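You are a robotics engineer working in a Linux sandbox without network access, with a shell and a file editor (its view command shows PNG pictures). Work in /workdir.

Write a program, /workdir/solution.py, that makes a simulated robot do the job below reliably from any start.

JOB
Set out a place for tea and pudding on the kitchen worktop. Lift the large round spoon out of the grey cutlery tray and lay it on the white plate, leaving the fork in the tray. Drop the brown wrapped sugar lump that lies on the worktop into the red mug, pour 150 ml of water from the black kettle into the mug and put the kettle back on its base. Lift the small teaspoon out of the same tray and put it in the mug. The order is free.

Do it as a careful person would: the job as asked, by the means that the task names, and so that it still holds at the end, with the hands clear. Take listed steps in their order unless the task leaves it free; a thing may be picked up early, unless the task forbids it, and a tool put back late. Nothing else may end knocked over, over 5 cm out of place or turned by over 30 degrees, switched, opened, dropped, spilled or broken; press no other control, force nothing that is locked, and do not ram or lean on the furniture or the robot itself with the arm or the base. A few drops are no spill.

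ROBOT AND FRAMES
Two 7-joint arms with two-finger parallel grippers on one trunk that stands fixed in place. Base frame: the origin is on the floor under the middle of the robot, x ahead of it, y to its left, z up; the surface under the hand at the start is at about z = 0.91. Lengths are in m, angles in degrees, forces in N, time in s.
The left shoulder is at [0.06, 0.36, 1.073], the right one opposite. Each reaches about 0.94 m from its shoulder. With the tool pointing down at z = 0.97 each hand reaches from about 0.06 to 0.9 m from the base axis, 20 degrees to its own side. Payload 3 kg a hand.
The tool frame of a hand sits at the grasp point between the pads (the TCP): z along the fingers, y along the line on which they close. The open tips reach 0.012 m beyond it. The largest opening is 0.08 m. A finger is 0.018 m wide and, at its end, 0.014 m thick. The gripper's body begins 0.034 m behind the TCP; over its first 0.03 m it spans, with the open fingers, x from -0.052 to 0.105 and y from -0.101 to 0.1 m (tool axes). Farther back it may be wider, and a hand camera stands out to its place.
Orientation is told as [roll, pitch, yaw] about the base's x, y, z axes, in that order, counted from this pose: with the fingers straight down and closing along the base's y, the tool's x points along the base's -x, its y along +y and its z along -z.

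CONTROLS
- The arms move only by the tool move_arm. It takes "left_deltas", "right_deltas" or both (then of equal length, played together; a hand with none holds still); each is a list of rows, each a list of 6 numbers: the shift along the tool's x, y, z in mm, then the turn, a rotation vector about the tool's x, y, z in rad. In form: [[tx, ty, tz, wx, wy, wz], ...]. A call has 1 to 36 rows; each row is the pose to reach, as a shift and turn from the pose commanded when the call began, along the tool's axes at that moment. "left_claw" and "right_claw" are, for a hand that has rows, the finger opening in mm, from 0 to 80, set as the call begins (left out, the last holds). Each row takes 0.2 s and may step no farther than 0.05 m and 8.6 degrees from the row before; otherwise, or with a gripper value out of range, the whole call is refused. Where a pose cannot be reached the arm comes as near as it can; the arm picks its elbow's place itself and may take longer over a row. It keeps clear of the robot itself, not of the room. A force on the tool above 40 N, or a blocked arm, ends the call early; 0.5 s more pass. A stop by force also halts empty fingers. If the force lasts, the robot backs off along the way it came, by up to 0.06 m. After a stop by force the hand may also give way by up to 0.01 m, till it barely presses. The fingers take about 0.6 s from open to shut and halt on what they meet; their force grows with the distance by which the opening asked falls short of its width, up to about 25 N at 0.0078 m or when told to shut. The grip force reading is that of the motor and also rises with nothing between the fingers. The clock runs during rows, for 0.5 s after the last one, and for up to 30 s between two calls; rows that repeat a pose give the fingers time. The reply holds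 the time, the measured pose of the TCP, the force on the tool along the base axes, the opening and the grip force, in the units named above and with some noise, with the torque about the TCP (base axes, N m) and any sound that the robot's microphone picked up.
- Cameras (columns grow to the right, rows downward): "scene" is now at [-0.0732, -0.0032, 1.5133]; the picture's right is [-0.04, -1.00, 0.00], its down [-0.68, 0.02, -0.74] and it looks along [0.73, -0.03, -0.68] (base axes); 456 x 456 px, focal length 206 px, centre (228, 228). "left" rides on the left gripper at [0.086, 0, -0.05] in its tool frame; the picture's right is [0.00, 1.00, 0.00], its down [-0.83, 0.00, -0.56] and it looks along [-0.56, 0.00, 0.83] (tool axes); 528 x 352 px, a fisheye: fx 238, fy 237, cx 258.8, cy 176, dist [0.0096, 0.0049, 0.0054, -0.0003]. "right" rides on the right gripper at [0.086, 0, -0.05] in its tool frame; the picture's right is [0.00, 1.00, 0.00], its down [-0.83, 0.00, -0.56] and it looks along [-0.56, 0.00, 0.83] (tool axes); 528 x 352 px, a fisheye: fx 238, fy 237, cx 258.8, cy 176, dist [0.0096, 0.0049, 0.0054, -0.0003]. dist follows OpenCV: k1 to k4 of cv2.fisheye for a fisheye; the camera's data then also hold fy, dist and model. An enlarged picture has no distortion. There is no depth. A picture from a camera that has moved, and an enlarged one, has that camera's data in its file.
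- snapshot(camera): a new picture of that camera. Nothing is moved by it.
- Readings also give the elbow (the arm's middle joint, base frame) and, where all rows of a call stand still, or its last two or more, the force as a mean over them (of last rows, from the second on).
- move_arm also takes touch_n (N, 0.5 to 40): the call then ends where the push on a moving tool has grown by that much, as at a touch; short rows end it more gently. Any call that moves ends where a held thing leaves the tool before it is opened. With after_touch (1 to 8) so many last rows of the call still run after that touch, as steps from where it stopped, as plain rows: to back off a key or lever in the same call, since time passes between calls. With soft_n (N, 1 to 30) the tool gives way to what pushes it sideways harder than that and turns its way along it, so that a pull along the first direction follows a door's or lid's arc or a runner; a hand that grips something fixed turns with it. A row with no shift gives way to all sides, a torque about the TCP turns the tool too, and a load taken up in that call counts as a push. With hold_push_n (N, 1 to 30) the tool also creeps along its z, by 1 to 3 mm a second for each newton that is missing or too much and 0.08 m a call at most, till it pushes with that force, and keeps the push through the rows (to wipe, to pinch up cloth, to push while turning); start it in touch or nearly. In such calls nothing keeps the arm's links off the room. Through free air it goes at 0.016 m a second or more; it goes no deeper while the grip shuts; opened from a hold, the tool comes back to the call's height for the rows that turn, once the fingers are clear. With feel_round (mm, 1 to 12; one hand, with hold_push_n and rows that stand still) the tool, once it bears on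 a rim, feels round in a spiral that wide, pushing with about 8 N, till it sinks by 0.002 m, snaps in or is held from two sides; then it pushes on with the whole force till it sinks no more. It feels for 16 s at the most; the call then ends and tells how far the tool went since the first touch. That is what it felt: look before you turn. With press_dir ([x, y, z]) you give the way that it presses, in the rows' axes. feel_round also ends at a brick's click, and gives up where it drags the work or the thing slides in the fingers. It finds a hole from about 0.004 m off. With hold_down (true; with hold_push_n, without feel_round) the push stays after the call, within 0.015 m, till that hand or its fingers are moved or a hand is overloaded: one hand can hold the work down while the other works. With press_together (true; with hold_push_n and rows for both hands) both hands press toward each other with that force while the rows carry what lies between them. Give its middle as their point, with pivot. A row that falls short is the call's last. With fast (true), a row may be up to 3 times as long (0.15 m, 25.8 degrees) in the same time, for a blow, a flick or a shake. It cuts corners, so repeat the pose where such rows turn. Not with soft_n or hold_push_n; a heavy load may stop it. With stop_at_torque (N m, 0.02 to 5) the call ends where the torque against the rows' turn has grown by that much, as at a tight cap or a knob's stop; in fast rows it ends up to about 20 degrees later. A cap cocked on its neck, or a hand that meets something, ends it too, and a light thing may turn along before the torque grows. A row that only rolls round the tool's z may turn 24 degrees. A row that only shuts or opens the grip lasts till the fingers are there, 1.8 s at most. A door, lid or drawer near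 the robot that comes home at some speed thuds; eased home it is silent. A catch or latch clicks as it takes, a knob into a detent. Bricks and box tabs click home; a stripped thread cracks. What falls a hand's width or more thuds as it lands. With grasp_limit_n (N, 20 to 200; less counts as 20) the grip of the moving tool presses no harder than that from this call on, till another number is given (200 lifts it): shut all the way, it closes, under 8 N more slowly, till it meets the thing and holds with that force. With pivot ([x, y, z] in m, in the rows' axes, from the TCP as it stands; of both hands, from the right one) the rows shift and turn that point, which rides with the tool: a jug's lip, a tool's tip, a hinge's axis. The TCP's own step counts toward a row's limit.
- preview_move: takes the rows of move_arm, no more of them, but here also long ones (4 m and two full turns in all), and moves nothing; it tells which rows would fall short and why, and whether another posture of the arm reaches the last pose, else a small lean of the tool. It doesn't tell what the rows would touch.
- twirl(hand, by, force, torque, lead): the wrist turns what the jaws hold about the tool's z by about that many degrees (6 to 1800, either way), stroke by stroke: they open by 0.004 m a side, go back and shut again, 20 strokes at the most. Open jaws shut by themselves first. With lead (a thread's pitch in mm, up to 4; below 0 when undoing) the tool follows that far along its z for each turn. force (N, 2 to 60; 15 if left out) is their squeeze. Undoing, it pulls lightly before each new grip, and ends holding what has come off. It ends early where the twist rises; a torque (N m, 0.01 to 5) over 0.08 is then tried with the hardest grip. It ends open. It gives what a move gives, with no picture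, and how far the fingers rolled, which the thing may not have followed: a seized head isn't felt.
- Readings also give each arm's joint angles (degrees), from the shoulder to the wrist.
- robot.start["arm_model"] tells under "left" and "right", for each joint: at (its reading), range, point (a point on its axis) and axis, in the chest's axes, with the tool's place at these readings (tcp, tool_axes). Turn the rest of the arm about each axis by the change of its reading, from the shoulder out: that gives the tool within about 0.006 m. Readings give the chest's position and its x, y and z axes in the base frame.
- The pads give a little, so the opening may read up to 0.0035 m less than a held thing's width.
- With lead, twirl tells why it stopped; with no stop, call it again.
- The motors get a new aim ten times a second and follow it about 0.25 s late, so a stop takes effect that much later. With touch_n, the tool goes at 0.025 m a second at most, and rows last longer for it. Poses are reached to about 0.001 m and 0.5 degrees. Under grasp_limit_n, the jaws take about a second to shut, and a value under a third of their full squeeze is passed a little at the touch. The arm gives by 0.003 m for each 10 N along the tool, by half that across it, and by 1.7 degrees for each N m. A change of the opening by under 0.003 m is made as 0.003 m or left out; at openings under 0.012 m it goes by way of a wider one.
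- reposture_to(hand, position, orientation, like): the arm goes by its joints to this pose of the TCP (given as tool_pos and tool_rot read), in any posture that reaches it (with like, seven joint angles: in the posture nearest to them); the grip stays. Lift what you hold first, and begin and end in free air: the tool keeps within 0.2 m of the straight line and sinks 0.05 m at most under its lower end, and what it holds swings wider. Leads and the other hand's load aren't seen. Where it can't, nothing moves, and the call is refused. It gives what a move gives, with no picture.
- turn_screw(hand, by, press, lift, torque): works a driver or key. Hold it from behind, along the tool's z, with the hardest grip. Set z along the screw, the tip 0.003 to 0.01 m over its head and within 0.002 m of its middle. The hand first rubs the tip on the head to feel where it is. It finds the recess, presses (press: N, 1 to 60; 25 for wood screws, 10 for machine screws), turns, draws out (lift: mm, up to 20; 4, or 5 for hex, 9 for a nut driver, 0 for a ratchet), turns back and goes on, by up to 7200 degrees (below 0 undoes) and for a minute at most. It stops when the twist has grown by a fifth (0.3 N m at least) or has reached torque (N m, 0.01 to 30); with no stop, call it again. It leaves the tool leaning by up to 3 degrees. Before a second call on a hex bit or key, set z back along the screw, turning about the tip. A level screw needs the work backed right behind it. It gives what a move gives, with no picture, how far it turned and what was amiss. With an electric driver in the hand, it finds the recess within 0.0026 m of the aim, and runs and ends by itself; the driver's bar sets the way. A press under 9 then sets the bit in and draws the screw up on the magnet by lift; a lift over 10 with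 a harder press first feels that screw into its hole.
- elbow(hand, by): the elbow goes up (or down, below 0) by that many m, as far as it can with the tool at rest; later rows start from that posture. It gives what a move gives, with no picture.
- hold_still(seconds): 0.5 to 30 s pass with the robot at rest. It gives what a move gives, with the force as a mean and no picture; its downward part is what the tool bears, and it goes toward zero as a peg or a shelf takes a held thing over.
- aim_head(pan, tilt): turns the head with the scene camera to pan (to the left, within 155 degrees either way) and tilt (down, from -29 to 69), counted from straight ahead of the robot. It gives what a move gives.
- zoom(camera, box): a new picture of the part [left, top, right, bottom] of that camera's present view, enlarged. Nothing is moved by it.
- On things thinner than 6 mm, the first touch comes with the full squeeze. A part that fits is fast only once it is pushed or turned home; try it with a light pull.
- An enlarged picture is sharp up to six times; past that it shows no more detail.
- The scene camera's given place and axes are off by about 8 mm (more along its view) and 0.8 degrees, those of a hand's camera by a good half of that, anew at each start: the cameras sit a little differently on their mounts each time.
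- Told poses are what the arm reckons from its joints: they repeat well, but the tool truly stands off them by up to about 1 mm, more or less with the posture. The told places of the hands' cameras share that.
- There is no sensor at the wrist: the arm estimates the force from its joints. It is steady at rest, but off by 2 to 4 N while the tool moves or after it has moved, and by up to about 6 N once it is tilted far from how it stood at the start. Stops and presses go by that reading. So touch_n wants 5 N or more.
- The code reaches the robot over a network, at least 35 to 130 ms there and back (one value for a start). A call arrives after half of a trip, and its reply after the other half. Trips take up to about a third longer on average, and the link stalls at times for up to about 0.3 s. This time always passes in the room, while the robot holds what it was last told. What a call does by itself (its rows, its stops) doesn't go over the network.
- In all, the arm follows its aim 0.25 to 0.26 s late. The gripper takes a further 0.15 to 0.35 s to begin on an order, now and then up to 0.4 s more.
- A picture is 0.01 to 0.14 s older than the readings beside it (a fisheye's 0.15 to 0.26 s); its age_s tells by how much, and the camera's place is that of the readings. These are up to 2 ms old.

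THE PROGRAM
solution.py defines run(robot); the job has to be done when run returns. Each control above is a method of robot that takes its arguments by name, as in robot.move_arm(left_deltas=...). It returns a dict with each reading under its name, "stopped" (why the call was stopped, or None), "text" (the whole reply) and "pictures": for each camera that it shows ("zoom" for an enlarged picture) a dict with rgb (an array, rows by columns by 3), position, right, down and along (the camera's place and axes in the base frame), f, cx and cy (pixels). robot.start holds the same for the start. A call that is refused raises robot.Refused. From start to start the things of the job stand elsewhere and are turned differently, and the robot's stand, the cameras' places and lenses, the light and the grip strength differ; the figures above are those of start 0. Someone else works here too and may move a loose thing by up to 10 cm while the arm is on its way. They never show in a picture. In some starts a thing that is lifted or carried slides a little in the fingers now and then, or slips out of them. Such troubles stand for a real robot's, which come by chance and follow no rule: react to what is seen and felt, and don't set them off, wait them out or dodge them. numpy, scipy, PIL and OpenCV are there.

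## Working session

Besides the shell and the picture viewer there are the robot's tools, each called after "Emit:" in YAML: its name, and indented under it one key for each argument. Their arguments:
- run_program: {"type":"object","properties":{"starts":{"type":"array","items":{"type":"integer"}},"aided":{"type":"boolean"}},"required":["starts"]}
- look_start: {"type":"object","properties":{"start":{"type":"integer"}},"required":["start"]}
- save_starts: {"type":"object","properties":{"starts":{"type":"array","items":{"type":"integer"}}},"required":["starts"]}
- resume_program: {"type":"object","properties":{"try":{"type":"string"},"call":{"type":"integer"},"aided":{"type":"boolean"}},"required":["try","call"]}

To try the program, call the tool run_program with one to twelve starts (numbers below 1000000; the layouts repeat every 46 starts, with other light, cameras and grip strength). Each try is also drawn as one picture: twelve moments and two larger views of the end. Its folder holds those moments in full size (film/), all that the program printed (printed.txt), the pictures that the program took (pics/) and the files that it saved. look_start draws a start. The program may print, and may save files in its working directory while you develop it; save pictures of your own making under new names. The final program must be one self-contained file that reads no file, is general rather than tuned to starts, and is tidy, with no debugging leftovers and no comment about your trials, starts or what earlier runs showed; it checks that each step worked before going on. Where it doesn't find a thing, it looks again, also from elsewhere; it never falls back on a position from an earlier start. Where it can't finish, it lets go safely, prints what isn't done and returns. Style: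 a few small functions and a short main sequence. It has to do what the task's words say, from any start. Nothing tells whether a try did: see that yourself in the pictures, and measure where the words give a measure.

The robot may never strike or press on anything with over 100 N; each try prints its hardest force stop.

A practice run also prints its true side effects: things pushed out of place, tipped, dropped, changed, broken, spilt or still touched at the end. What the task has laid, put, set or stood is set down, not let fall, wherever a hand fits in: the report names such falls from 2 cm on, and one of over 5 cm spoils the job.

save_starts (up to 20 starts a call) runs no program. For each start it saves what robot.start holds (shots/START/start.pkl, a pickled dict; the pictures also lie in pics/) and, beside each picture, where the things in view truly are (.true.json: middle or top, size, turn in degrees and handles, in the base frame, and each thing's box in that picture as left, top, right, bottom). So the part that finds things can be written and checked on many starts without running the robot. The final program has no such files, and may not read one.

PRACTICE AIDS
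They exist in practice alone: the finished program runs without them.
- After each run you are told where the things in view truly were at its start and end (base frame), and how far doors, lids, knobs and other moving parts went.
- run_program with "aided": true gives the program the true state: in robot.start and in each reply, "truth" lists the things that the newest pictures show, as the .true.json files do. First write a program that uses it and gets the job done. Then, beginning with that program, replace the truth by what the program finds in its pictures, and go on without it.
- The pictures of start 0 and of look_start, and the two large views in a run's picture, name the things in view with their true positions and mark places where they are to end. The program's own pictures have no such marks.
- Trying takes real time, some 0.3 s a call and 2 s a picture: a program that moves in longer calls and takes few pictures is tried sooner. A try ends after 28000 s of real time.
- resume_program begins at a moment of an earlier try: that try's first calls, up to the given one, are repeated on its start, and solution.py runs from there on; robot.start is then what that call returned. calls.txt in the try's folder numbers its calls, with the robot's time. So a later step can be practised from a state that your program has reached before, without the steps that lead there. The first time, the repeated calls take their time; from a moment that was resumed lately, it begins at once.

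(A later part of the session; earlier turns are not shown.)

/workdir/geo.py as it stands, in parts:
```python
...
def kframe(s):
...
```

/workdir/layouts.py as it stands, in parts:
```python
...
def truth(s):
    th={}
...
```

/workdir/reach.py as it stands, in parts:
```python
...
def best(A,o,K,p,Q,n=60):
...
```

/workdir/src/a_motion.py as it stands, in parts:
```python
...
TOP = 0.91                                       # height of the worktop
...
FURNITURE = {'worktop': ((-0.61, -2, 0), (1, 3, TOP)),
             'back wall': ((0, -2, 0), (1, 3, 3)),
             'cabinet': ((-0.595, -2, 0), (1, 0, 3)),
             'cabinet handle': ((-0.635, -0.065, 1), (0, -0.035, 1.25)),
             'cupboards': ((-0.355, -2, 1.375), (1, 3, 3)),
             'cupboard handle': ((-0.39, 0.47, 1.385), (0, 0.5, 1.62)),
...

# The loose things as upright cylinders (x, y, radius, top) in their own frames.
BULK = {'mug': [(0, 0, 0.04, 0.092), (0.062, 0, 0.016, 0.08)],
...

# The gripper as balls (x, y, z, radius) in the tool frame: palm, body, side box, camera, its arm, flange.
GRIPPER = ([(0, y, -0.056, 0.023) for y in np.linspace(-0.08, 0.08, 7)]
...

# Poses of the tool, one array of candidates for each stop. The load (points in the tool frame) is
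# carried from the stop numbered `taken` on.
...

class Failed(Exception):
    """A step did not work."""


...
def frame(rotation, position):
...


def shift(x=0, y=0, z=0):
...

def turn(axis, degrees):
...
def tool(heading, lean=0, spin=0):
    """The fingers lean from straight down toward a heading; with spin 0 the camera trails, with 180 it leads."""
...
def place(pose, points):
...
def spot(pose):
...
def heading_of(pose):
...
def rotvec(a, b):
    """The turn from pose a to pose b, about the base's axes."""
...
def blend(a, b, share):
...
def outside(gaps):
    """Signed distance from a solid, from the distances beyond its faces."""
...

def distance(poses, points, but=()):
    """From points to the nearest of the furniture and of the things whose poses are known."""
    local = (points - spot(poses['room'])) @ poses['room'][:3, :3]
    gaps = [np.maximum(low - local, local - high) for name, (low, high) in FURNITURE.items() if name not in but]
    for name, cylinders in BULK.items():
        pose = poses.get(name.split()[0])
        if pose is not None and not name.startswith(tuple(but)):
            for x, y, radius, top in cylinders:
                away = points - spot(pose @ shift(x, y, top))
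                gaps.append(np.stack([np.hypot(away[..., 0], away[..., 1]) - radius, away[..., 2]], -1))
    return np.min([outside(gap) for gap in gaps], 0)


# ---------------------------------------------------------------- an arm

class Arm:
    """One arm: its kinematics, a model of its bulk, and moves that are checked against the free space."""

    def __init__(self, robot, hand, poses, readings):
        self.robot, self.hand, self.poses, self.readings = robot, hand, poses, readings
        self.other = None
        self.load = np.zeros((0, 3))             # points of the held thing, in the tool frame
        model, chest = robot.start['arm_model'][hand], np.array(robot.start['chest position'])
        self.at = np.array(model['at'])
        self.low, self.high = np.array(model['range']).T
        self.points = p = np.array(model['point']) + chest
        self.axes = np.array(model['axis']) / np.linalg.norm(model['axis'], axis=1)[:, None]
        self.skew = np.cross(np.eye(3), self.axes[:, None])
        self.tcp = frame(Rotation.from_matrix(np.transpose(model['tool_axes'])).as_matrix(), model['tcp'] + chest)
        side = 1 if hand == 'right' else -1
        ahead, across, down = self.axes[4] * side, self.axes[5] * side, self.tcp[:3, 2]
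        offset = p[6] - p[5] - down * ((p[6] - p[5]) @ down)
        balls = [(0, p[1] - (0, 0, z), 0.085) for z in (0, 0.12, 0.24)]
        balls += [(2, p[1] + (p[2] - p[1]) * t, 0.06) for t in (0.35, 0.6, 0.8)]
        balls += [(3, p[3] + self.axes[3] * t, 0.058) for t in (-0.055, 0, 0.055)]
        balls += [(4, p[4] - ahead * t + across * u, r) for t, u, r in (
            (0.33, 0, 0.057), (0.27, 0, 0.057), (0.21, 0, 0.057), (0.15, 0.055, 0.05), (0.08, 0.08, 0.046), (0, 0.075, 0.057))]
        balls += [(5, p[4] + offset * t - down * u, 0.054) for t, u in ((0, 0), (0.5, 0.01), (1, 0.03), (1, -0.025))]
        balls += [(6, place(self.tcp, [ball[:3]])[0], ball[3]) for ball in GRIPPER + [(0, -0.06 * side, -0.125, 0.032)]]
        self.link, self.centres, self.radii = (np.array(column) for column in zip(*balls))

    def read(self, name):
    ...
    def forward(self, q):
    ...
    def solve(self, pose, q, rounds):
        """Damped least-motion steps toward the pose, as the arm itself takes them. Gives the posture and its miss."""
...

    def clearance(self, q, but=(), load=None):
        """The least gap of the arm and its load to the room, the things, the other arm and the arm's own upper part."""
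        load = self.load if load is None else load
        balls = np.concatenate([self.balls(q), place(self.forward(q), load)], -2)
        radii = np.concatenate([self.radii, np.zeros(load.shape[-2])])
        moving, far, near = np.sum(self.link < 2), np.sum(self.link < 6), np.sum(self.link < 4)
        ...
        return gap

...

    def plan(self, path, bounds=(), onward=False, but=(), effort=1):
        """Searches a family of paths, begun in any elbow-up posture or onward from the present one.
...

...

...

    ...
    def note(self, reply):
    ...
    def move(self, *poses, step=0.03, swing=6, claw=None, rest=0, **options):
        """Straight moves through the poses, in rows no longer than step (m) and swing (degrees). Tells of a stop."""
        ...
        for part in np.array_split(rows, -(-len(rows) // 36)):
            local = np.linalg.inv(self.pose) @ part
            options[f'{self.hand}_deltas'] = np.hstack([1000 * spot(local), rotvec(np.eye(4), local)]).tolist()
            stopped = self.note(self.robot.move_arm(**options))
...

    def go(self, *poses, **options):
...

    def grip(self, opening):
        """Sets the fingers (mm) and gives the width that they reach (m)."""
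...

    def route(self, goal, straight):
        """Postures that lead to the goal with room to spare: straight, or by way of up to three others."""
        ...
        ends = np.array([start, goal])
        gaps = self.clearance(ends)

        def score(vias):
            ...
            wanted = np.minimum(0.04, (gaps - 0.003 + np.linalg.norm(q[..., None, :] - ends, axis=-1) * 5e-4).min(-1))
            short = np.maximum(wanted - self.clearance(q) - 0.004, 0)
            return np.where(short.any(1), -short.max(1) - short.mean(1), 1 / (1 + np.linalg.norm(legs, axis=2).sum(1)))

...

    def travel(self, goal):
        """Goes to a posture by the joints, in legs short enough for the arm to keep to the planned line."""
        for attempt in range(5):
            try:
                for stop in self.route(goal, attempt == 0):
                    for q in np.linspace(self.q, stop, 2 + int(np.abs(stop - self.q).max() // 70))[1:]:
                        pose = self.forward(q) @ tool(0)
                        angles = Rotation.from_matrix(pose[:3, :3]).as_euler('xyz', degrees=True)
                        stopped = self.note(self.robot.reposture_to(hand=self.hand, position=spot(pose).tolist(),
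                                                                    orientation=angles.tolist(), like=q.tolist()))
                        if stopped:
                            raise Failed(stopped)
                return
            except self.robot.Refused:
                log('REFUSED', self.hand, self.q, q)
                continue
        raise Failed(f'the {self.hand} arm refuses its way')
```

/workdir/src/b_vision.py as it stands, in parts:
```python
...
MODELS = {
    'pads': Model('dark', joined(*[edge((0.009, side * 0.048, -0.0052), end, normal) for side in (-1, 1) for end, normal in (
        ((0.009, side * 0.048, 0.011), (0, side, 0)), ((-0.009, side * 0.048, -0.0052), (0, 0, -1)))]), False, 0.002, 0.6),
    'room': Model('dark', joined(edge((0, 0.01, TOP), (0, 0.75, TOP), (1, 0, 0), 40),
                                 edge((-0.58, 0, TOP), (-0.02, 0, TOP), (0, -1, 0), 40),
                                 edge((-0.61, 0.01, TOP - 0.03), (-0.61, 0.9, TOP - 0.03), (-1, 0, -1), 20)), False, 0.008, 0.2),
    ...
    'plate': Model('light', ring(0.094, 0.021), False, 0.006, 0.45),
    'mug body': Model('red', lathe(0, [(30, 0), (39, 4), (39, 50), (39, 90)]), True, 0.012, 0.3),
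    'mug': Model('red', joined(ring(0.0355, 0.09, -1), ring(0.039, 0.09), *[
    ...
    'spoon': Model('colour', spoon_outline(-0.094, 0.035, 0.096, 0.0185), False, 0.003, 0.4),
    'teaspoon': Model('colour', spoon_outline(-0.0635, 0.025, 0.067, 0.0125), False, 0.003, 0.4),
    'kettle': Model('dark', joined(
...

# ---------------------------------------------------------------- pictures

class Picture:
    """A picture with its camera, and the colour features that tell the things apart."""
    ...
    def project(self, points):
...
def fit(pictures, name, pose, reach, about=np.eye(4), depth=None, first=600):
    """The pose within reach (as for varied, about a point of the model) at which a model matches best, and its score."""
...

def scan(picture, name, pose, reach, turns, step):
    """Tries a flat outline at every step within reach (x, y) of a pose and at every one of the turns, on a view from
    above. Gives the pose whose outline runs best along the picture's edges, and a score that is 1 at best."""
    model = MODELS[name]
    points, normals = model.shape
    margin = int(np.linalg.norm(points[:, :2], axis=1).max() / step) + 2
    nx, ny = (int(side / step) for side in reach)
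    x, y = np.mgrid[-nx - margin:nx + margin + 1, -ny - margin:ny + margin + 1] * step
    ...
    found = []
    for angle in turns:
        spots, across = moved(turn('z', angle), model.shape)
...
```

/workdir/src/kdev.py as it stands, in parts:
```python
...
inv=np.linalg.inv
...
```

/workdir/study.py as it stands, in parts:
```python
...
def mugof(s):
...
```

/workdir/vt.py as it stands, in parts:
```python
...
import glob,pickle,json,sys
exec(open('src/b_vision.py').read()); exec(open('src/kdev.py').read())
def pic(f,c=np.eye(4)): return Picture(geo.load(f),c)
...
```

View /workdir/mine/m.png

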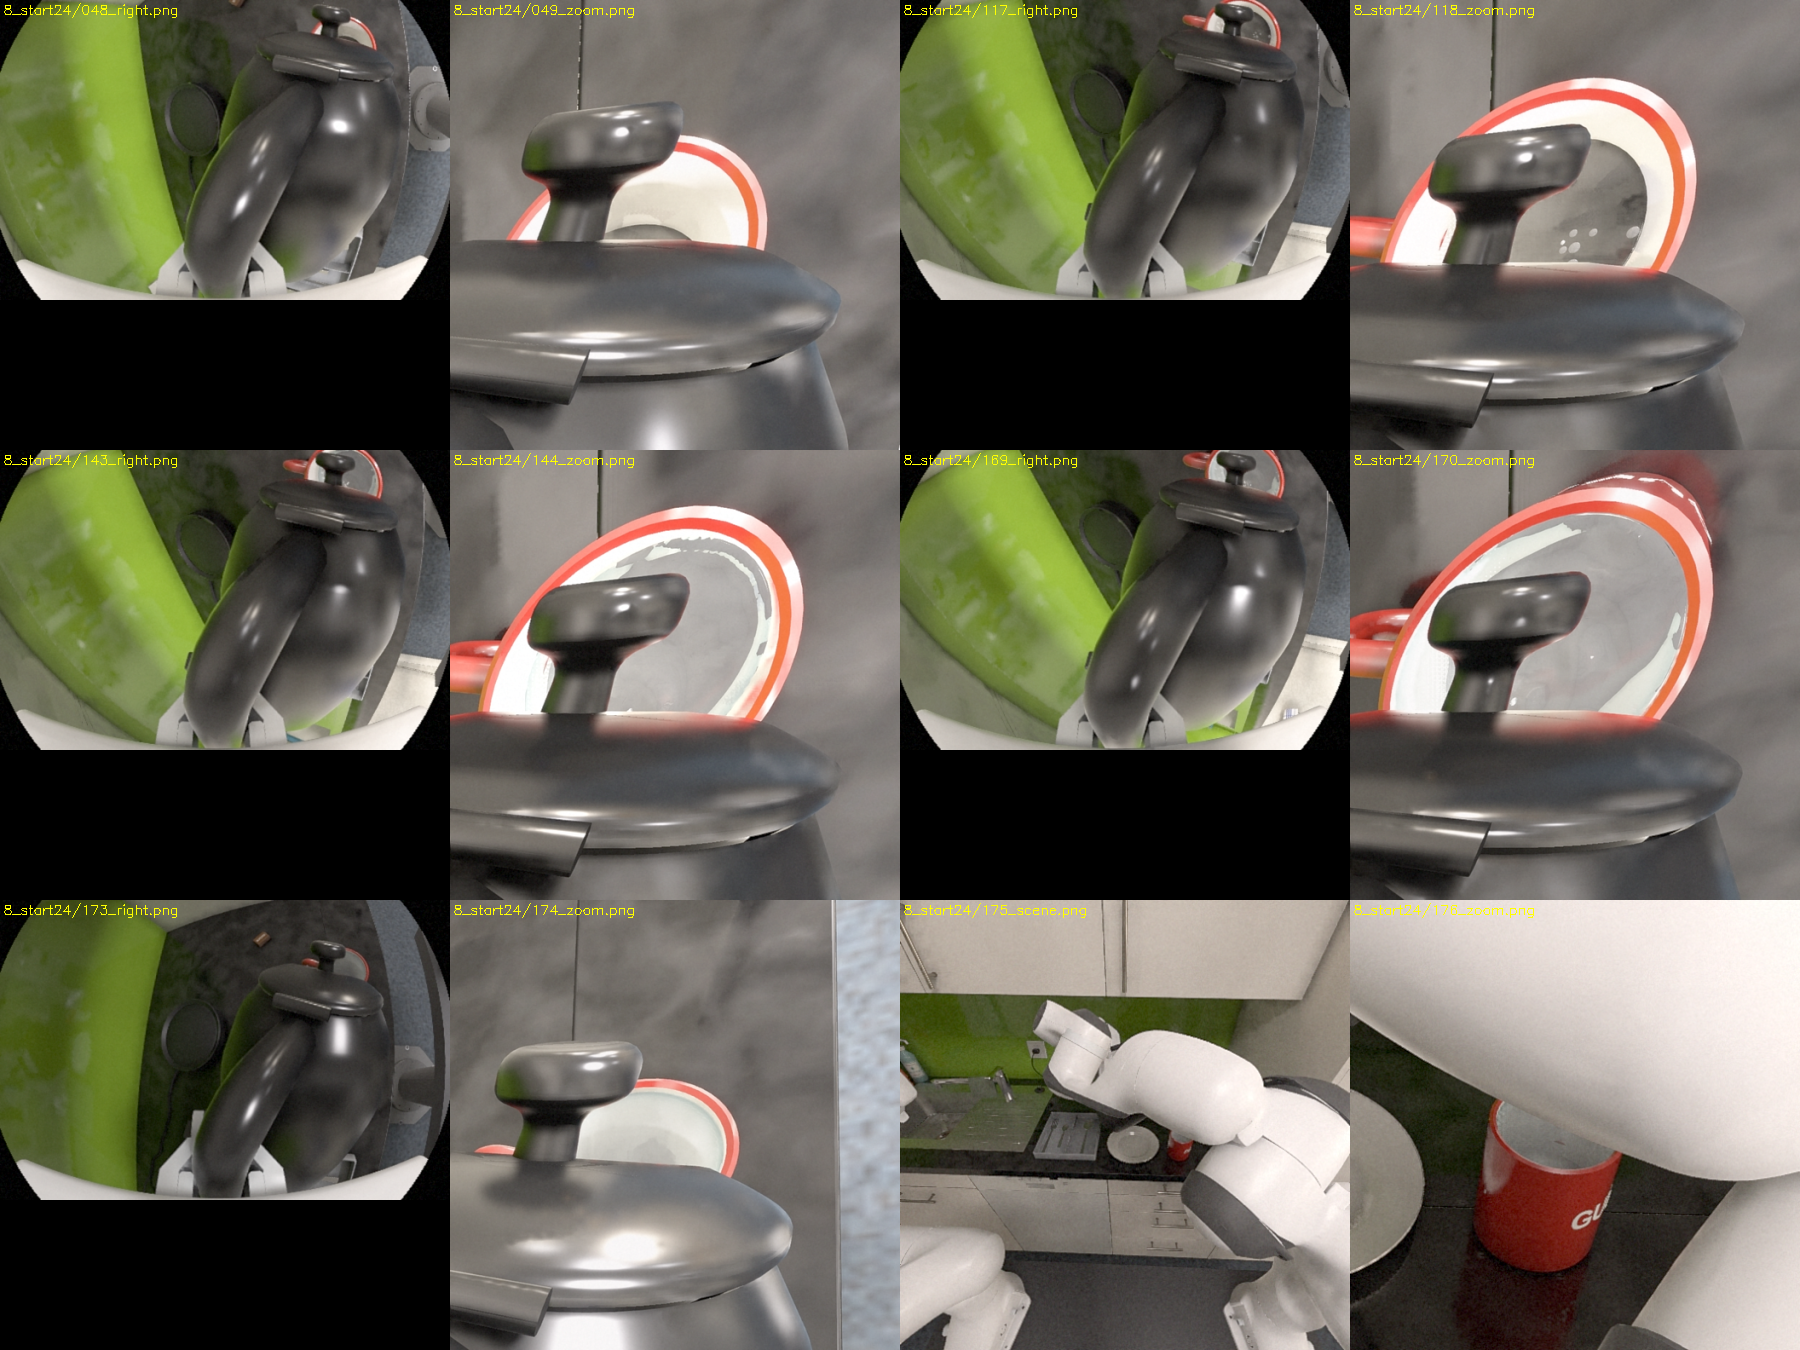

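```bash
cd /workdir; cp -r src src_old2; python3 - <<'E'
s=open('src/a_motion.py').read()
old=s[s.index("# The loose things as upright cylinders"):s.index("# The gripper as balls")]
new='''# The loose things as upright rounded boxes (x, y, half length, half width, rounding, top) in their own frames.
BULK = {'mug': [(0, 0, 0, 0, 0.04, 0.092), (0.06, 0, 0.012, 0, 0.007, 0.08)],
        'plate': [(0, 0, 0, 0, 0.095, 0.024)],
        'sugar': [(0, 0, 0.017, 0.011, 0, 0.022)],
        'tray': [(0, y, 0.113, 0, 0.002, 0.03) for y in (-0.106, 0, 0.106)] + [(x, 0, 0, 0.106, 0.002, 0.03) for x in (-0.113, 0.113)],
        'base': [(0, 0, 0, 0, 0.087, 0)],
        'kettle': [(0, 0, 0, 0, 0.075, 0.15), (0, 0, 0, 0, 0.058, 0.215), (-0.01, 0, 0, 0, 0.013, 0.238), (0.054, -0.093, 0, 0, 0.02, 0.03)],
        'kettle handle': [(0.085, 0, 0.035, 0, 0.012, 0.205)],
        'head': [(-0.1, 0, 0, 0, 0.12, 1.65)]}

'''
s=s.replace(old,new)
old=s[s.index("# Poses of the tool, one array"):s.index("class Failed")]
new='''# Poses of the tool, one array of candidates for each stop, and the loads (points in the tool frame) taken on at some stops.
Path = namedtuple('Path', 'poses cost loads', defaults=(0, {}))


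'''
s=s.replace(old,new)
old=s[s.index("def distance("):s.index("# ---------------------------------------------------------------- an arm")]
new='''def distance(poses, points, but=()):
    """From points to the nearest of the furniture and of the things whose poses are known."""
    local = (points - spot(poses['room'])) @ poses['room'][:3, :3]
    gaps = [np.maximum(low - local, local - high) for name, (low, high) in FURNITURE.items() if name not in but]
    for name, boxes in BULK.items():
        pose = poses.get(name.split()[0])
        if pose is not None and not name.startswith(tuple(but)):
            x, y, z = np.moveaxis((points - spot(pose)) @ pose[:3, :3], -1, 0)
            for at_x, at_y, length, width, rounding, top in boxes:
                aside = np.hypot(np.maximum(np.abs(x - at_x) - length, 0), np.maximum(np.abs(y - at_y) - width, 0))
                gaps.append(np.stack([aside - rounding, z - top], -1))
    return np.min([outside(gap) for gap in gaps], 0)


def fingers(opening):
    """Points of the fingers at an opening (mm), a little short of their tips so that these may touch what a thing lies on."""
    half = opening / 2000
    return np.array([(x, side * (half + y), z) for side in (-1, 1) for x, y, z in (
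        (-0.005, 0.012, 0.002), (0.005, 0.012, 0.002), (0, 0.024, -0.026))])


'''
s=s.replace(old,new)
s=s.replace("""        self.other = None
        self.load = np.zeros((0, 3))             # points of the held thing, in the tool frame
""","""        self.other, self.rest, self.parked = None, self.q, True
        self.load = fingers(80)                  # points of the fingers and of what they hold, in the tool frame
        self.trail = []                          # the poses passed since the fingers shut
""")
old=s[s.index("    def clearance("):s.index("    def plan(")]
new='''    def clearance(self, q, load, but=()):
        """The least gaps of the arm (to the room, the things, the parked other arm and its own upper part) and of its load."""
        balls = self.balls(q)
        moving, far, near = np.sum(self.link < 2), np.sum(self.link < 6), np.sum(self.link < 4)
        gap = (distance(self.poses, balls[..., moving:, :], but) - self.radii[moving:]).min(-1)
        for a, b, reach in ((balls, self.other.balls(self.other.rest), self.radii[:, None] + self.other.radii),
                            (balls[..., far:, :], balls[..., :near, :], self.radii[far:, None] + self.radii[:near])):
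            squares = (a * a).sum(-1)[..., None] + (b * b).sum(-1)[..., None, :] - 2 * a @ np.swapaxes(b, -1, -2)
            gap = np.minimum(gap, (np.sqrt(np.abs(squares)) - reach).min((-1, -2)) - 0.02)
        return gap, distance(self.poses, place(self.forward(q), load), but).min(-1)

    def rate(self, path, q, but=()):
        """Plays candidate paths through. The merit grows with clearance and joint slack, and is below 0 where they fail."""
        ease, fault, travel, load = [], 0, 0, self.load
        for i, pose in enumerate(path.poses):
            last, (q, miss), load = q, self.solve(pose, q, 4), path.loads.get(i, load)
            slack = np.minimum(q - self.low, self.high - q - (0, 0, 0, 3, 0, 0, 0)).min(-1) / 1000
            margins = np.stack([*self.clearance(q, load, but), slack], -1)
            ease.append(np.minimum(margins, (0.04, 0.02, 0.02)))
            fault = np.maximum.reduce(np.broadcast_arrays(fault, 0.004 - margins.min(-1), miss - 0.002))
            travel = travel + np.linalg.norm(q - last, axis=-1)
        merit = 1 + 5 * (np.min(ease, 0) + np.mean(ease, 0) / 2).sum(-1) - path.cost - travel * 1e-4
        return np.where(fault > 0, -fault, merit)

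'''
s=s.replace(old,new)
s=s.replace("""            local = np.linalg.inv(self.pose) @ part
""","""            self.trail.append(self.pose)
            local = inv(self.pose) @ part
""")
s=s.replace("        gaps = self.clearance(ends)\n","        gaps = np.minimum(*self.clearance(ends, self.load))\n")
s=s.replace("np.maximum(wanted - self.clearance(q) - 0.004, 0)","np.maximum(wanted - np.minimum(*self.clearance(q, self.load)) - 0.004, 0)")
old=s[s.index("    def grip("):s.index("    def route(")]
new='''    def touch(self, pose):
        """Feels its way to a pose, and eases off where it meets something. Tells whether it did."""
        stopped = self.move(pose, step=0.0015, swing=1, touch_n=6)
        if stopped:
            self.go(shift(z=0.0008) @ self.pose)
        return bool(stopped)

    def grip(self, opening):
        """Sets the fingers (mm) and gives the width that they reach (m)."""
        self.note(self.robot.move_arm(**{f'{self.hand}_deltas': [[0] * 6] * 3, f'{self.hand}_claw': float(opening)}))
        self.load, self.trail = fingers(opening), []
        return self.read('width')

'''
s=s.replace(old,new)
old=s[s.index("    def travel("):]
new='''    def travel(self, goal):
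        """Goes to a posture by the joints, in legs short enough for the arm to keep to the planned line."""
        self.other.park()
        self.parked = False
        for attempt in range(5):
            try:
                for stop in self.route(goal, attempt == 0):
                    for q in np.linspace(self.q, stop, 2 + int(np.abs(stop - self.q).max() // 70))[1:]:
                        pose = self.forward(q) @ tool(0)
                        angles = Rotation.from_matrix(pose[:3, :3]).as_euler('xyz', degrees=True)
                        stopped = self.note(self.robot.reposture_to(hand=self.hand, position=spot(pose).tolist(),
                                                                    orientation=angles.tolist(), like=q.tolist()))
                        if stopped:
                            raise Failed(stopped)
                return
            except self.robot.Refused:
                continue
        raise Failed(f'the {self.hand} arm refuses its way')

    def park(self):
        if not self.parked:
            self.travel(self.rest)
            self.parked = True

    def clear_out(self):
        """Finds a place to rest beside the trunk, out of the other arm's way and the head's view, and goes there."""
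        side = 1 if self.hand == 'left' else -1
        _, _, rest = self.plan(lambda x, y, z, heading: Path([shift(x, side * y, z) @ tool(heading)], (x - y + 0.7) / 2),
                               [(0.1, 0.3), (0.55, 0.75), (1.15, 1.3), (-40, 40)])
        self.travel(rest)
        self.rest, self.parked = rest, True
'''
s=s.replace(old,new)
open('src/a_motion.py','w').write(s)

s=open('src/b_vision.py').read()
s=s.replace('''def scan(picture, name, pose, reach, turns, step):
    """Tries a flat outline at every step within reach (x, y) of a pose and at every one of the turns, on a view from
    above. Gives the pose whose outline runs best along the picture's edges, and a score that is 1 at best."""
    model = MODELS[name]
    points, normals = model.shape
    margin = int(np.linalg.norm(points[:, :2], axis=1).max() / step) + 2
''','''def scan(picture, name, pose, reach, step):
    """Tries a flat outline at every step within reach (x, y) of a pose and at every turn, on a view from above.
    Gives the pose whose outline runs best along the picture's edges, and a score that is 1 at best."""
    model = MODELS[name]
    points, normals = model.shape
    margin = int(np.linalg.norm(points[:, :2], axis=1).max() / step) + 2
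''').replace("for angle in turns:","for angle in np.linspace(0, 360, 4 * margin, endpoint=False):")
s+='''

def correction(data, name, pose, reach):
    """How a camera truly sits on its mount, from where it shows a model whose pose is known."""
    picture = Picture(data)
    seen, _ = fit([picture], name, pose, reach, about=inv(pose) @ picture.camera, first=4000)
    return inv(picture.camera) @ pose @ inv(seen) @ picture.camera
'''
open('src/b_vision.py','w').write(s)
E
cat > src/c_kitchen.py <<'E'


# ---------------------------------------------------------------- the kitchen as the robot knows it

CAMERA = shift(0.086, 0, -0.05) @ turn('y', -34)         # a hand's camera in the tool frame, looking along z
SEAT = 0.926                                             # height of the kettle's underside on its base
LEVELS = {'kettle': [SEAT], 'spoon': [0.913, 0.921, 0.929], 'teaspoon': [0.913, 0.921, 0.929]}


def apart(a, b):
    return np.linalg.norm((spot(a) - spot(b))[..., :2], axis=-1)


def viewing(point, heading, lean, spin, away):
    """The tool's pose at which its camera looks at a point."""
    return shift(*point) @ tool(heading, lean, spin) @ shift(z=-away) @ inv(CAMERA)


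class Kitchen:
    """Keeps the poses of the room and the things up to date from pictures, and picks the arm for a move."""

    def __init__(self, robot):
        self.robot, self.readings, self.poses = robot, dict(robot.start), {'head': np.eye(4)}
        left, right = self.arms = [Arm(robot, hand, self.poses, self.readings) for hand in ('left', 'right')]
        left.other, right.other = right, left
        first = robot.start['pictures']
        self.corrections = {arm.hand: correction(first[arm.hand], 'pads', arm.pose, (0.012, 0.012, 0.014, 1.5)) for arm in self.arms}
        hands = [Picture(first[hand], fix) for hand, fix in self.corrections.items()]
        room, _ = fit([Picture(first['scene'])], 'room', shift(1), (0.4, 0.8, 0, 70), depth=0.066, first=20000)
        room, _ = fit(hands, 'room', room, (0.07, 0.07, 0, 4), depth=0.03)
        self.poses['room'], _ = fit(hands, 'room', room, (0.015, 0.015, 0, 1.5))
        for arm in self.arms:
            arm.clear_out()
        self.corrections['scene'] = correction(self.snapshot('scene'), 'room', self.poses['room'], (0.015, 0.015, 0.025, 2, 2, 2))

    def snapshot(self, camera):
        self.readings.update(self.robot.hold_still(seconds=0.5))
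        return self.robot.snapshot(camera=camera)['pictures'][camera]

    def photo(self, camera, points=None):
        """A picture taken at rest; with points, enlarged to the part that shows them."""
        picture = Picture(self.snapshot(camera), self.corrections[camera])
        if points is None:
            return picture
        pixels, size = picture.project(points), picture.rgb.shape[1::-1]
        box = np.clip([pixels.min(0) - 8, pixels.max(0) + 8], [(0, 0), (30, 30)], [np.subtract(size, 30), size])
        return Picture(self.robot.zoom(camera=camera, box=box.ravel().astype(int).tolist())['pictures']['zoom'], self.corrections[camera])

    def survey(self):
        """Parks the arms and finds the things roughly, with the head. A closer measure is kept as long as it agrees."""
        for arm in self.arms:
            arm.park()
        room = self.poses['room']
        picture = self.photo('scene', place(room, [(x, y, z) for x in (-0.61, 0) for y in (0, 0.85) for z in (TOP, TOP + 0.2)]))
        for name in ('plate', 'tray', 'sugar', 'mug body', 'kettle'):
            thing, middle = name.split()[0], room @ shift(-0.3, 0.45, LEVELS.get(name, [TOP])[0])
            if MODELS[name].solid:
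                pose, _ = fit([picture], name, middle, (0.3, 0.45), depth=0.025, first=6000)
                pose, score = fit([picture], name, pose, (0.02, 0.02, 0, 180), depth=0.008)
            else:
                pose, score = scan(picture, name, middle, (0.3, 0.45), 0.003)
            if score > MODELS[name].least and (thing not in self.poses or apart(pose, self.poses[thing]) > 0.025):
                self.poses[thing] = pose

    def sees(self, picture, name, near=None, reach=0.13):
        """Measures a thing in a close picture, near a point or its last place. Tells whether it is there."""
        x, y, _ = spot(self.poses[name]) if near is None else near
        pose, score = max((scan(picture, name, shift(x, y, z), (reach, reach), 0.0015) for z in LEVELS.get(name, [TOP])), key=lambda found: found[1])
        if score > MODELS[name].least:
            self.poses[name], _ = fit([picture], name, pose, (0.003, 0.003, 0.006 * (name in LEVELS), 5))
        return score > MODELS[name].least

    def choose(self, path, bounds, **options):
        """Plans a family of paths for both arms. Gives the better one's merit, values, first posture and arm."""
        return max(((*arm.plan(path, bounds, **options), arm) for arm in self.arms), key=lambda plan: plan[0])

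    def view(self, point, headings=(-180, 180), leans=(0, 30), aways=(0.2, 0.26), wish=0):
        """Brings a hand's camera before a point, looking as nearly along the wished heading as it can. Gives its picture."""
        ahead = heading_of(self.poses['room'])

        def path(heading, lean, spin, away):
            return Path([viewing(point, ahead + heading, lean, spin, away)], (lean - leans[0] + np.abs(heading - wish) * (wish != 0)) / 200)

        merit, _, q, arm = self.choose(path, [headings, leans, (-180, 180), aways], effort=0.6)
        if merit < 0:
            raise Failed('no hand can get a view')
        arm.travel(q)
        return self.photo(arm.hand)

    def find(self, name, hint=None):
        """Looks closely at where a thing (or the one that hints at it) was last seen, then all over the worktop."""
        known = [spot(self.poses[thing]) for thing in (name, hint) if thing in self.poses]
        sweep = place(self.poses['room'], [(x, y, TOP) for x in (-0.49, -0.3) for y in (0.14, 0.38, 0.62)])
        for point in [*known, *sweep]:
            try:
                if self.sees(self.view(point + (0, 0, 0.07 * (name == 'mug'))), name, point, 0.15):
                    return
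            except Failed:
                continue
        raise Failed(f'the {name} is nowhere to be seen')
E
cat > src/d_job.py <<'E'


# ---------------------------------------------------------------- taking and bringing

RIM = 0.092                                              # height of the mug
BOW = [(-0.12, 0.12), (-0.12, 0.12), (0, 0.06)]          # how far a carry may stray from the straight line


def hop(start, goal, rise, bow):
    """Poses that rise straight from the start and lead on to the goal along a bowed line."""
    return [shift(*np.multiply(bow, np.sin(np.pi * share))) @ blend(shift(z=rise) @ start, goal, share) for share in np.linspace(0, 1, 8)]


def on_tips(lean):
    """The tool's pose over a point that its fingertips just touch."""
    return shift(z=0.0114 * np.cos(np.radians(lean)) + 0.009 * np.abs(np.sin(np.radians(lean)))) @ tool(0, lean)


# How to handle a thing. grasp(*values) gives the tool's pose in the thing's frame and a cost; delivery(start, grasp, *values)
# gives the way to a stop with a view of the target, and the rest of the way. Each has the bounds of its values.
Handling = namedtuple('Handling', 'name target opening widths hull grasp grasp_bounds delivery delivery_bounds')


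def carrying(how, start, grasp, values):
    way, rest = how.delivery(start, grasp, *values)
    hull = place(inv(grasp), how.hull)
    loads = {0: np.concatenate([hull, np.broadcast_to(fingers(0), hull.shape[:-2] + (6, 3))], -2), len(way): fingers(0)}
    return Path(way + rest, 0, loads)


def take(kitchen, how):
    """Grips a thing in a way that lets the same arm deliver it. Gives that arm and the tool's pose in the thing's frame."""
    def path(*values):
        grasp, cost = how.grasp(*values[:len(how.grasp_bounds)])
        start = kitchen.poses[how.name] @ grasp
        onward = carrying(how, start, grasp, values[len(how.grasp_bounds):])
        loads = {0: fingers(how.opening), **{stop + 3: load for stop, load in onward.loads.items()}}
        return Path([start @ shift(z=-0.1), start @ shift(z=-0.04), start] + onward.poses, cost, loads)

    for _ in range(4):
        merit, values, q, arm = kitchen.choose(path, how.grasp_bounds + how.delivery_bounds, but=[how.name], effort=2)
        if merit < 0:
            raise Failed(f'no arm can handle the {how.name}')
        arm.travel(q)
        arm.grip(how.opening)
        if not kitchen.sees(kitchen.photo(arm.hand), how.name):
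            raise Failed(f'the {how.name} is gone')
        hover, near, start = path(*values).poses[:3]
        if apart(hover, arm.pose) < 0.012 and np.linalg.norm(rotvec(hover, arm.pose)) < 0.25:
            arm.go(hover, near, start @ shift(z=-0.016), step=0.015)
            arm.touch(start)
            width = arm.grip(0)
            if not how.widths[0] < width < how.widths[1]:
                raise Failed(f'the fingers missed the {how.name}')
            return arm, inv(kitchen.poses[how.name]) @ arm.pose
    raise Failed(f'the {how.name} keeps moving')


def bring(kitchen, how, arm, grasp):
    """Carries the held thing until the target is seen where the plan expects it. Gives the rest of the way."""
    for _ in range(4):
        merit, values, _ = arm.plan(lambda *values: carrying(how, arm.pose, grasp, values), how.delivery_bounds, onward=True, but=[how.name])
        if merit < 0:
            raise Failed(f'the {how.name} has no free way')
        arm.go(*how.delivery(arm.pose, grasp, *values)[0], step=0.02)
        expected, picture = kitchen.poses[how.target], kitchen.photo(arm.hand)
        if not kitchen.sees(picture, how.target):
            raise Failed(f'the {how.target} is gone')
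        if apart(expected, kitchen.poses[how.target]) < 0.012:
            return how.delivery(arm.pose, grasp, *values)[1]
    raise Failed(f'the {how.target} keeps moving')


def release(arm, opening, back=0.08):
    arm.grip(opening)
    arm.go(arm.pose @ shift(z=-back), step=0.012)


# ---------------------------------------------------------------- sugar and spoons

def drop_sugar(kitchen):
    def grasp(heading, lean, ahead):
        askew = (heading + 45) % 90 - 45
        pose = turn('z', heading) @ shift(ahead, 0, 0.001) @ on_tips(lean)
        return pose, (askew / 70) ** 2 + (lean / 80) ** 2 + 12 * np.abs(ahead)

    def delivery(start, grasp, heading, lean, *bow):
        over = shift(*spot(kitchen.poses['mug'])) @ shift(z=RIM + 0.022) @ tool(heading, lean)
        return hop(start, over @ shift(z=-0.06), 0.03, bow), [over]

    how = Handling('sugar', 'mug', 60, (0.008, 0.042), np.array([(0, 0, 0.008)]),
                   grasp, [(-180, 180), (-30, 30), (-0.012, 0.012)], delivery, [(-180, 180), (-30, 30)] + BOW)
    kitchen.find('mug')
    kitchen.find('sugar')
    arm, held = take(kitchen, how)
    arm.go(*bring(kitchen, how, arm, held), step=0.015)
    release(arm, 45)
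    del kitchen.poses['sugar']
    kitchen.view(spot(kitchen.poses['mug']), leans=(0, 15))


def lay_spoon(kitchen):
    def grasp(lean, flip):
        return shift(0.015, 0, -0.006) @ on_tips(lean) @ turn('z', 180 * (flip > 0)) , (lean / 40) ** 2

    def delivery(start, grasp, heading, *bow):
        laid = shift(*spot(kitchen.poses['plate'])) @ turn('z', heading) @ shift(-0.02, 0, 0.016) @ turn('y', 4) @ grasp
        return hop(start, shift(z=0.04) @ laid, 0.045, bow), [shift(z=0.016) @ laid]

    how = Handling('spoon', 'plate', 36, (0.002, 0.016), np.array([(x, 0, 0.006) for x in np.linspace(-0.094, 0.096, 9)]),
                   grasp, [(-10, 10), (-1, 1)], delivery, [(-180, 180)] + BOW)
    kitchen.find('plate')
    kitchen.find('spoon', 'tray')
    arm, held = take(kitchen, how)
    arm.go(*bring(kitchen, how, arm, held), step=0.01)
    arm.touch(shift(z=-0.02) @ arm.pose)
    release(arm, 36, 0.12)
    picture = kitchen.photo(arm.hand)
    if not (kitchen.sees(picture, 'plate') and kitchen.sees(picture, 'spoon', spot(kitchen.poses['plate']))
            and apart(kitchen.poses['spoon'], kitchen.poses['plate']) < 0.04):
        raise Failed('the spoon does not lie on the plate')


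def stand_teaspoon(kitchen):
    def grasp(lean):
        return shift(-0.042, 0, -0.006) @ on_tips(lean) @ turn('z', 180), -lean / 200

    def delivery(start, grasp, heading, pitch, *bow):
        def tip_at(ahead, height, pitch):
            return shift(*spot(kitchen.poses['mug'])) @ turn('z', heading) @ shift(ahead, 0, height) @ turn('y', pitch) @ shift(-0.067) @ grasp
        return (hop(start, tip_at(-0.05, RIM + 0.025, 45), 0.045, bow),
                [tip_at(0.005, RIM + 0.02, pitch), tip_at(0.01, 0.06, pitch), tip_at(0.015, 0.022, pitch)])

    how = Handling('teaspoon', 'mug', 28, (0.002, 0.016), np.array([(x, 0, 0.006) for x in np.linspace(-0.063, 0.067, 7)]),
                   grasp, [(0, 25)], delivery, [(-180, 180), (70, 85)] + BOW)
    kitchen.find('mug')
    kitchen.find('teaspoon', 'tray')
    arm, held = take(kitchen, how)
    arm.go(*bring(kitchen, how, arm, held), step=0.012, swing=4)
    kitchen.photo(arm.hand)
    arm.touch(shift(z=-0.012) @ arm.pose)
    release(arm, 28)
    kitchen.photo(arm.hand)
    kitchen.find('mug')
E
cat > tst.py <<'E'
import geo, types, time, numpy as np
from layouts import truth
import study
for f in ('a_motion','b_vision','c_kitchen','d_job'): exec(open(f'src/{f}.py').read())
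np.set_printoptions(suppress=True,precision=3,linewidth=220)
def setup(s,park=False):
    st=geo.start(s); o,K=geo.kframe(s); K=frame(K,o); robot=types.SimpleNamespace(start=st); sp={'room':K@shift(.18,-.374),'head':np.eye(4)}; rd=dict(st)
    L,R=Arm(robot,'left',sp,rd),Arm(robot,'right',sp,rd); L.other,R.other=R,L
    if park:
        T=truth(s); at=lambda n,z=TOP:shift(*T[n]['centre'][:2],z)@turn('z',T[n]['yaw'])
        sp.update(mug=shift(*study.mugof(s)[:2],TOP)@turn('z',T['mug']['yaw']),sugar=at('wrapped sugar lump'),plate=at('side plate'),tray=K@shift(-.26,.315,TOP),spoon=K@shift(-.26,.26,.914),teaspoon=K@shift(-.26,.35,.914),kettle=K@shift(z=SEAT)@turn('z',-78),base=K@shift(z=SEAT))
        for A in (L,R):
            A.travel=lambda q,A=A: rd.update({f'{A.hand}_joint angles':q}); A.clear_out()
    return L,R,K
def fake(s):
    L,R,K=setup(s,True); k=Kitchen.__new__(Kitchen); k.arms=[L,R]; k.poses=L.poses; k.readings=L.readings; k.find=lambda *a:None; k.K=K
    return k
E
sed -i "s#^exec(open('src/b_vision.py').read()).*##; s#^TOOLCAM.*#TOOLCAM=CAMERA@turn('z',90)#" vt.py
cat > plantest.py <<'E'
from tst import *
import sys
class Done(Exception): pass
def test(s,step):
    k=fake(s)
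    def choose(path,bounds,**o):
        t=time.time(); P=[a.plan(path,bounds,**o) for a in k.arms]; b=max(P,key=lambda p:p[0])
        print(s,step.__name__,'L %.2f R %.2f'%(P[0][0],P[1][0]),b[1],'%.1fs'%(time.time()-t),flush=True); raise Done
    k.choose=choose
    if step is not drop_sugar: del k.poses['sugar']
    try: step(k)
    except Done: pass
for s in eval(sys.argv[2]): test(s,eval(sys.argv[1]))
E
export OMP_NUM_THREADS=1 OPENBLAS_NUM_THREADS=1; (python3 plantest.py drop_sugar 'range(46)' > mine/p1.txt 2>&1 &  python3 plantest.py stand_teaspoon 'range(46)' > mine/p2.txt 2>&1; wait); cat mine/p1.txt mine/p2.txt
```

```text
0 drop_sugar L -0.03 R 1.51 [  5.413  -2.1    -0.    -39.755  18.89   -0.102   0.108   0.059] 7.0s
1 drop_sugar L 1.20 R 1.38 [176.543   8.158  -0.     25.538   7.682   0.001   0.028   0.036] 6.4s
2 drop_sugar L -0.07 R 1.52 [ 89.802   1.897   0.    -15.     27.453   0.076   0.016   0.018] 6.4s
3 drop_sugar L 1.34 R 1.39 [  1.308  12.558   0.003 -83.473  26.007  -0.06    0.075   0.046] 6.6s
4 drop_sugar L -0.10 R 1.30 [-105.061    8.71    -0.     -35.154   -5.608   -0.033   -0.011    0.009] 7.0s
5 drop_sugar L -0.24 R 1.43 [-180.      -6.996    0.     -87.333   26.984    0.042   -0.057    0.026] 6.8s
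6 drop_sugar L 1.29 R -0.10 [178.759  22.288  -0.    -43.683  13.712   0.018   0.098   0.014] 6.6s
7 drop_sugar L -0.10 R 1.36 [  4.363  -0.73   -0.001 -51.007  -5.91   -0.108   0.079   0.041] 6.3s
8 drop_sugar L 1.46 R 1.42 [ 89.676  -0.827   0.001 -46.961  27.923   0.009   0.013   0.011] 6.5s
9 drop_sugar L -0.19 R 1.26 [-178.589   22.532   -0.001  -19.208  -21.972   -0.021   -0.02     0.031] 6.8s
10 drop_sugar L -0.06 R 1.44 [-84.121 -12.934   0.001  89.522 -29.676  -0.096   0.013   0.024] 6.8s
11 drop_sugar L 1.41 R 1.46 [ -5.02    1.515  -0.    120.586 -27.417   0.004   0.043   0.033] 6.7s
12 drop_sugar L 1.20 R -0.01 [-154.31    18.907    0.     -23.913   -5.042    0.028    0.033    0.059] 6.8s
13 drop_sugar L -0.06 R 1.32 [  3.973   5.225  -0.      1.585 -12.481  -0.021   0.048   0.059] 6.4s
14 drop_sugar L 1.46 R 1.42 [ -82.586   -4.284   -0.    -135.028    6.679   -0.005   -0.002    0.039] 6.6s
15 drop_sugar L 1.27 R 1.45 [-97.304  -7.072   0.    156.857 -16.694  -0.042  -0.052   0.032] 6.9s
16 drop_sugar L -0.02 R -0.04 [114.735  29.26   -0.012  45.215  15.626   0.081   0.109   0.032] 7.0s
17 drop_sugar L -0.16 R 1.34 [ 88.574   5.39   -0.    -76.539  26.393   0.002   0.054   0.007] 7.1s
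18 drop_sugar L -0.03 R 1.40 [ 78.645 -16.562   0.    -40.553 -29.681  -0.037   0.024   0.043] 7.2s
19 drop_sugar L -0.09 R 1.07 [-145.937   -8.793    0.     147.319  -18.391   -0.09     0.05     0.049] 6.9s
20 drop_sugar L 1.23 R 1.19 [ 89.162  23.735  -0.    133.242 -24.458   0.049   0.037   0.034] 6.6s
21 drop_sugar L 1.33 R 1.52 [-179.091   -3.587   -0.     135.621   16.727   -0.09     0.066    0.053] 6.8s
22 drop_sugar L 1.39 R 1.51 [ 90.78    1.67    0.    -93.556  15.367   0.046   0.053   0.028] 7.1s
23 drop_sugar L 1.52 R 1.47 [ -0.322  -2.398  -0.    -69.002  27.824   0.003   0.002   0.036] 6.6s
24 drop_sugar L 1.14 R 1.51 [92.203  0.025  0.    65.308 -9.688 -0.012  0.016  0.027] 6.8s
25 drop_sugar L -0.03 R 1.38 [  1.522   9.539  -0.002 -80.464  24.441  -0.024   0.095   0.046] 6.9s
26 drop_sugar L 1.50 R 1.51 [ -4.69   -6.635  -0.    133.326 -17.886  -0.001  -0.036   0.024] 6.7s
27 drop_sugar L 1.43 R 1.44 [104.909   7.852  -0.001 129.483 -18.688   0.066  -0.046   0.019] 6.7s
28 drop_sugar L 0.98 R 1.43 [176.759   5.116  -0.001 145.442 -21.157   0.052  -0.024   0.028] 6.8s
29 drop_sugar L 1.08 R 1.28 [-177.369   13.939   -0.008   23.213   -3.928    0.117    0.06     0.024] 7.1s
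30 drop_sugar L -0.03 R 1.25 [  88.933   -1.423    0.    -109.131   21.69     0.119    0.006    0.044] 6.8s
31 drop_sugar L -0.13 R 1.35 [ -0.046  -7.688   0.    -91.129  20.808  -0.074   0.109   0.044] 6.7s
32 drop_sugar L -0.05 R 1.24 [  7.604 -15.755   0.003  67.921 -20.12   -0.031   0.027   0.046] 5.9s
33 drop_sugar L 1.52 R 1.50 [ 89.443   2.761  -0.    -47.068  30.      0.011   0.053   0.025] 5.7s
34 drop_sugar L 1.51 R 1.52 [  1.243   1.596  -0.    -11.45   27.903  -0.021  -0.024   0.032] 5.7s
35 drop_sugar L -0.04 R 1.35 [-96.873 -16.899  -0.    -80.486   4.307  -0.028   0.024   0.047] 5.3s
36 drop_sugar L -0.22 R 1.34 [-92.903   4.228  -0.001 -75.238  28.658  -0.032   0.055   0.043] 5.3s
37 drop_sugar L 1.51 R 1.52 [90.953  6.409 -0.     3.086 10.39  -0.067  0.024  0.047] 6.5s
38 drop_sugar L -0.03 R 1.17 [28.384  7.981 -0.    14.459 17.198  0.012  0.032  0.037] 6.4s
39 drop_sugar L 1.52 R 1.52 [-89.917   2.747  -0.    -58.873  29.829   0.066   0.119   0.04 ] 6.4s
40 drop_sugar L 1.27 R 1.40 [-90.839   4.481   0.     55.135   6.924  -0.024   0.038   0.034] 7.1s
41 drop_sugar L 1.51 R 1.53 [180.     -2.335  -0.     59.099  11.483  -0.111   0.082   0.028] 7.1s
42 drop_sugar L -0.07 R 1.41 [178.283   2.566   0.    -99.675  28.052   0.037   0.066   0.009] 6.3s
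43 drop_sugar L 1.27 R 1.29 [ 80.627 -13.95    0.     80.241  -4.616  -0.044   0.071   0.029] 6.5s
44 drop_sugar L -0.07 R 1.24 [-177.392   21.426   -0.    -109.499  -20.559   -0.072    0.084    0.036] 5.8s
45 drop_sugar L -0.07 R -0.11 [ 57.628  16.076   0.001 155.225 -29.968  -0.027  -0.078   0.011] 5.5s
0 stand_teaspoon L -0.12 R -0.03 [  17.329 -176.647   75.206    0.049   -0.115    0.034] 8.2s
1 stand_teaspoon L 1.28 R 1.38 [  16.972 -111.816   70.252   -0.085    0.007    0.019] 7.7s
2 stand_teaspoon L -0.16 R 1.36 [   8.201 -159.609   70.007   -0.03     0.016    0.06 ] 7.6s
3 stand_teaspoon L -0.10 R -0.09 [  24.992 -179.829   71.221   -0.105   -0.027    0.022] 8.1s
4 stand_teaspoon L 1.38 R 1.40 [  16.409 -115.055   71.32     0.006    0.022    0.032] 8.2s
5 stand_teaspoon L -0.31 R -0.07 [  25.    -180.      70.      -0.087   -0.113    0.   ] 8.1s
6 stand_teaspoon L -0.04 R -0.15 [ 0.    41.536 70.809 -0.08  -0.023  0.059] 7.5s
7 stand_teaspoon L -0.04 R -0.08 [ 1.079 78.629 72.681  0.006 -0.073  0.039] 8.1s
8 stand_teaspoon L -0.10 R -0.04 [  22.643 -180.      75.149    0.061    0.086    0.052] 8.3s
9 stand_teaspoon L -0.05 R 1.39 [ 9.996  1.43  72.69   0.041  0.048  0.036] 8.0s
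10 stand_teaspoon L -0.15 R -0.03 [  17.358 -178.188   71.781   -0.12     0.007    0.009] 8.1s
11 stand_teaspoon L -0.04 R -0.03 [24.997  0.52  77.476 -0.12   0.12   0.047] 7.8s
12 stand_teaspoon L 1.18 R 1.38 [13.851  8.78  76.02  -0.049  0.11   0.033] 8.2s
13 stand_teaspoon L -0.05 R 1.40 [ 10.22  -12.898  83.199   0.058   0.033   0.001] 8.6s
14 stand_teaspoon L 1.38 R 1.40 [11.915 27.476 74.155  0.002 -0.033  0.034] 8.5s
15 stand_teaspoon L -0.02 R 1.39 [ 10.823 -85.939  74.403  -0.12    0.073   0.034] 8.7s
16 stand_teaspoon L -0.03 R -0.09 [14.977 53.368 70.18   0.032 -0.002  0.039] 8.3s
17 stand_teaspoon L -0.21 R -0.09 [  25.    -180.      70.067   -0.061    0.115    0.   ] 8.1s
18 stand_teaspoon L 1.40 R 1.39 [12.441 41.911 84.735 -0.002 -0.073  0.058] 8.5s
19 stand_teaspoon L -0.08 R -0.03 [  18.376 -169.198   77.553   -0.039    0.011    0.037] 8.4s
20 stand_teaspoon L -0.06 R -0.06 [24.529  1.494 77.896 -0.071  0.116  0.042] 8.4s
21 stand_teaspoon L 1.32 R 1.40 [ 15.981 -55.209  70.922   0.025  -0.024   0.033] 8.5s
22 stand_teaspoon L -0.04 R -0.02 [20.049  8.16  84.858 -0.107  0.058  0.053] 8.4s
23 stand_teaspoon L -0.06 R -0.08 [ 0.076 77.761 82.899 -0.06   0.038  0.005] 8.0s
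24 stand_teaspoon L 1.39 R 1.40 [ 14.193 -69.69   77.099   0.002   0.019   0.043] 8.4s
25 stand_teaspoon L -0.12 R -0.09 [  22.999 -159.225   70.083   -0.12    -0.119    0.033] 8.3s
26 stand_teaspoon L 1.39 R 1.38 [10.167 63.149 70.113 -0.038 -0.027  0.017] 8.0s
27 stand_teaspoon L 1.32 R 1.40 [ 13.741 -73.97   76.048   0.025  -0.025   0.   ] 7.0s
28 stand_teaspoon L -0.03 R -0.03 [ 2.814 80.314 74.141 -0.109 -0.028  0.052] 7.0s
29 stand_teaspoon L 1.39 R 1.39 [12.895 24.18  81.528  0.087  0.     0.012] 6.7s
30 stand_teaspoon L -0.07 R -0.09 [24.435 16.866 71.87   0.079 -0.08   0.053] 6.7s
31 stand_teaspoon L -0.20 R -0.08 [ 4.581 -0.034 70.029 -0.046 -0.033  0.06 ] 8.0s
32 stand_teaspoon L -0.04 R 1.38 [10.558  1.943 70.025 -0.016 -0.049  0.02 ] 7.7s
33 stand_teaspoon L -0.11 R 1.35 [   9.472 -176.814   70.       0.021    0.094    0.054] 8.3s
34 stand_teaspoon L 1.38 R -0.06 [ 9.983 70.147 73.546 -0.063 -0.046  0.036] 8.5s
35 stand_teaspoon L -0.09 R -0.05 [24.999  0.001 70.789 -0.075  0.066  0.002] 7.9s
36 stand_teaspoon L -0.30 R -0.08 [  0.679 -10.686  73.578   0.103   0.077   0.06 ] 8.0s
37 stand_teaspoon L 1.39 R -0.05 [ 9.998 67.914 74.991 -0.024 -0.013  0.014] 6.8s
38 stand_teaspoon L -0.02 R 1.38 [  15.114 -131.966   71.528   -0.051    0.106    0.019] 6.9s
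39 stand_teaspoon L -0.05 R -0.03 [  16.958 -179.384   73.88     0.051    0.035    0.044] 6.7s
40 stand_teaspoon L 1.31 R 1.39 [ 15.221 -79.724  70.006  -0.065   0.003   0.035] 6.7s
41 stand_teaspoon L 1.38 R -0.06 [10.447 68.908 74.574 -0.055 -0.06   0.024] 6.5s
42 stand_teaspoon L -0.16 R -0.08 [  24.992 -180.      73.425   -0.089    0.008    0.004] 6.7s
43 stand_teaspoon L 1.35 R -0.06 [ 5.067 64.12  74.647  0.096 -0.035  0.029] 7.7s
44 stand_teaspoon L 1.38 R -0.06 [ 9.929 70.308 70.48   0.014  0.067  0.004] 8.7s
45 stand_teaspoon L -0.15 R -0.14 [  0.605 -92.781  73.779   0.04   -0.059   0.055] 8.5s
```

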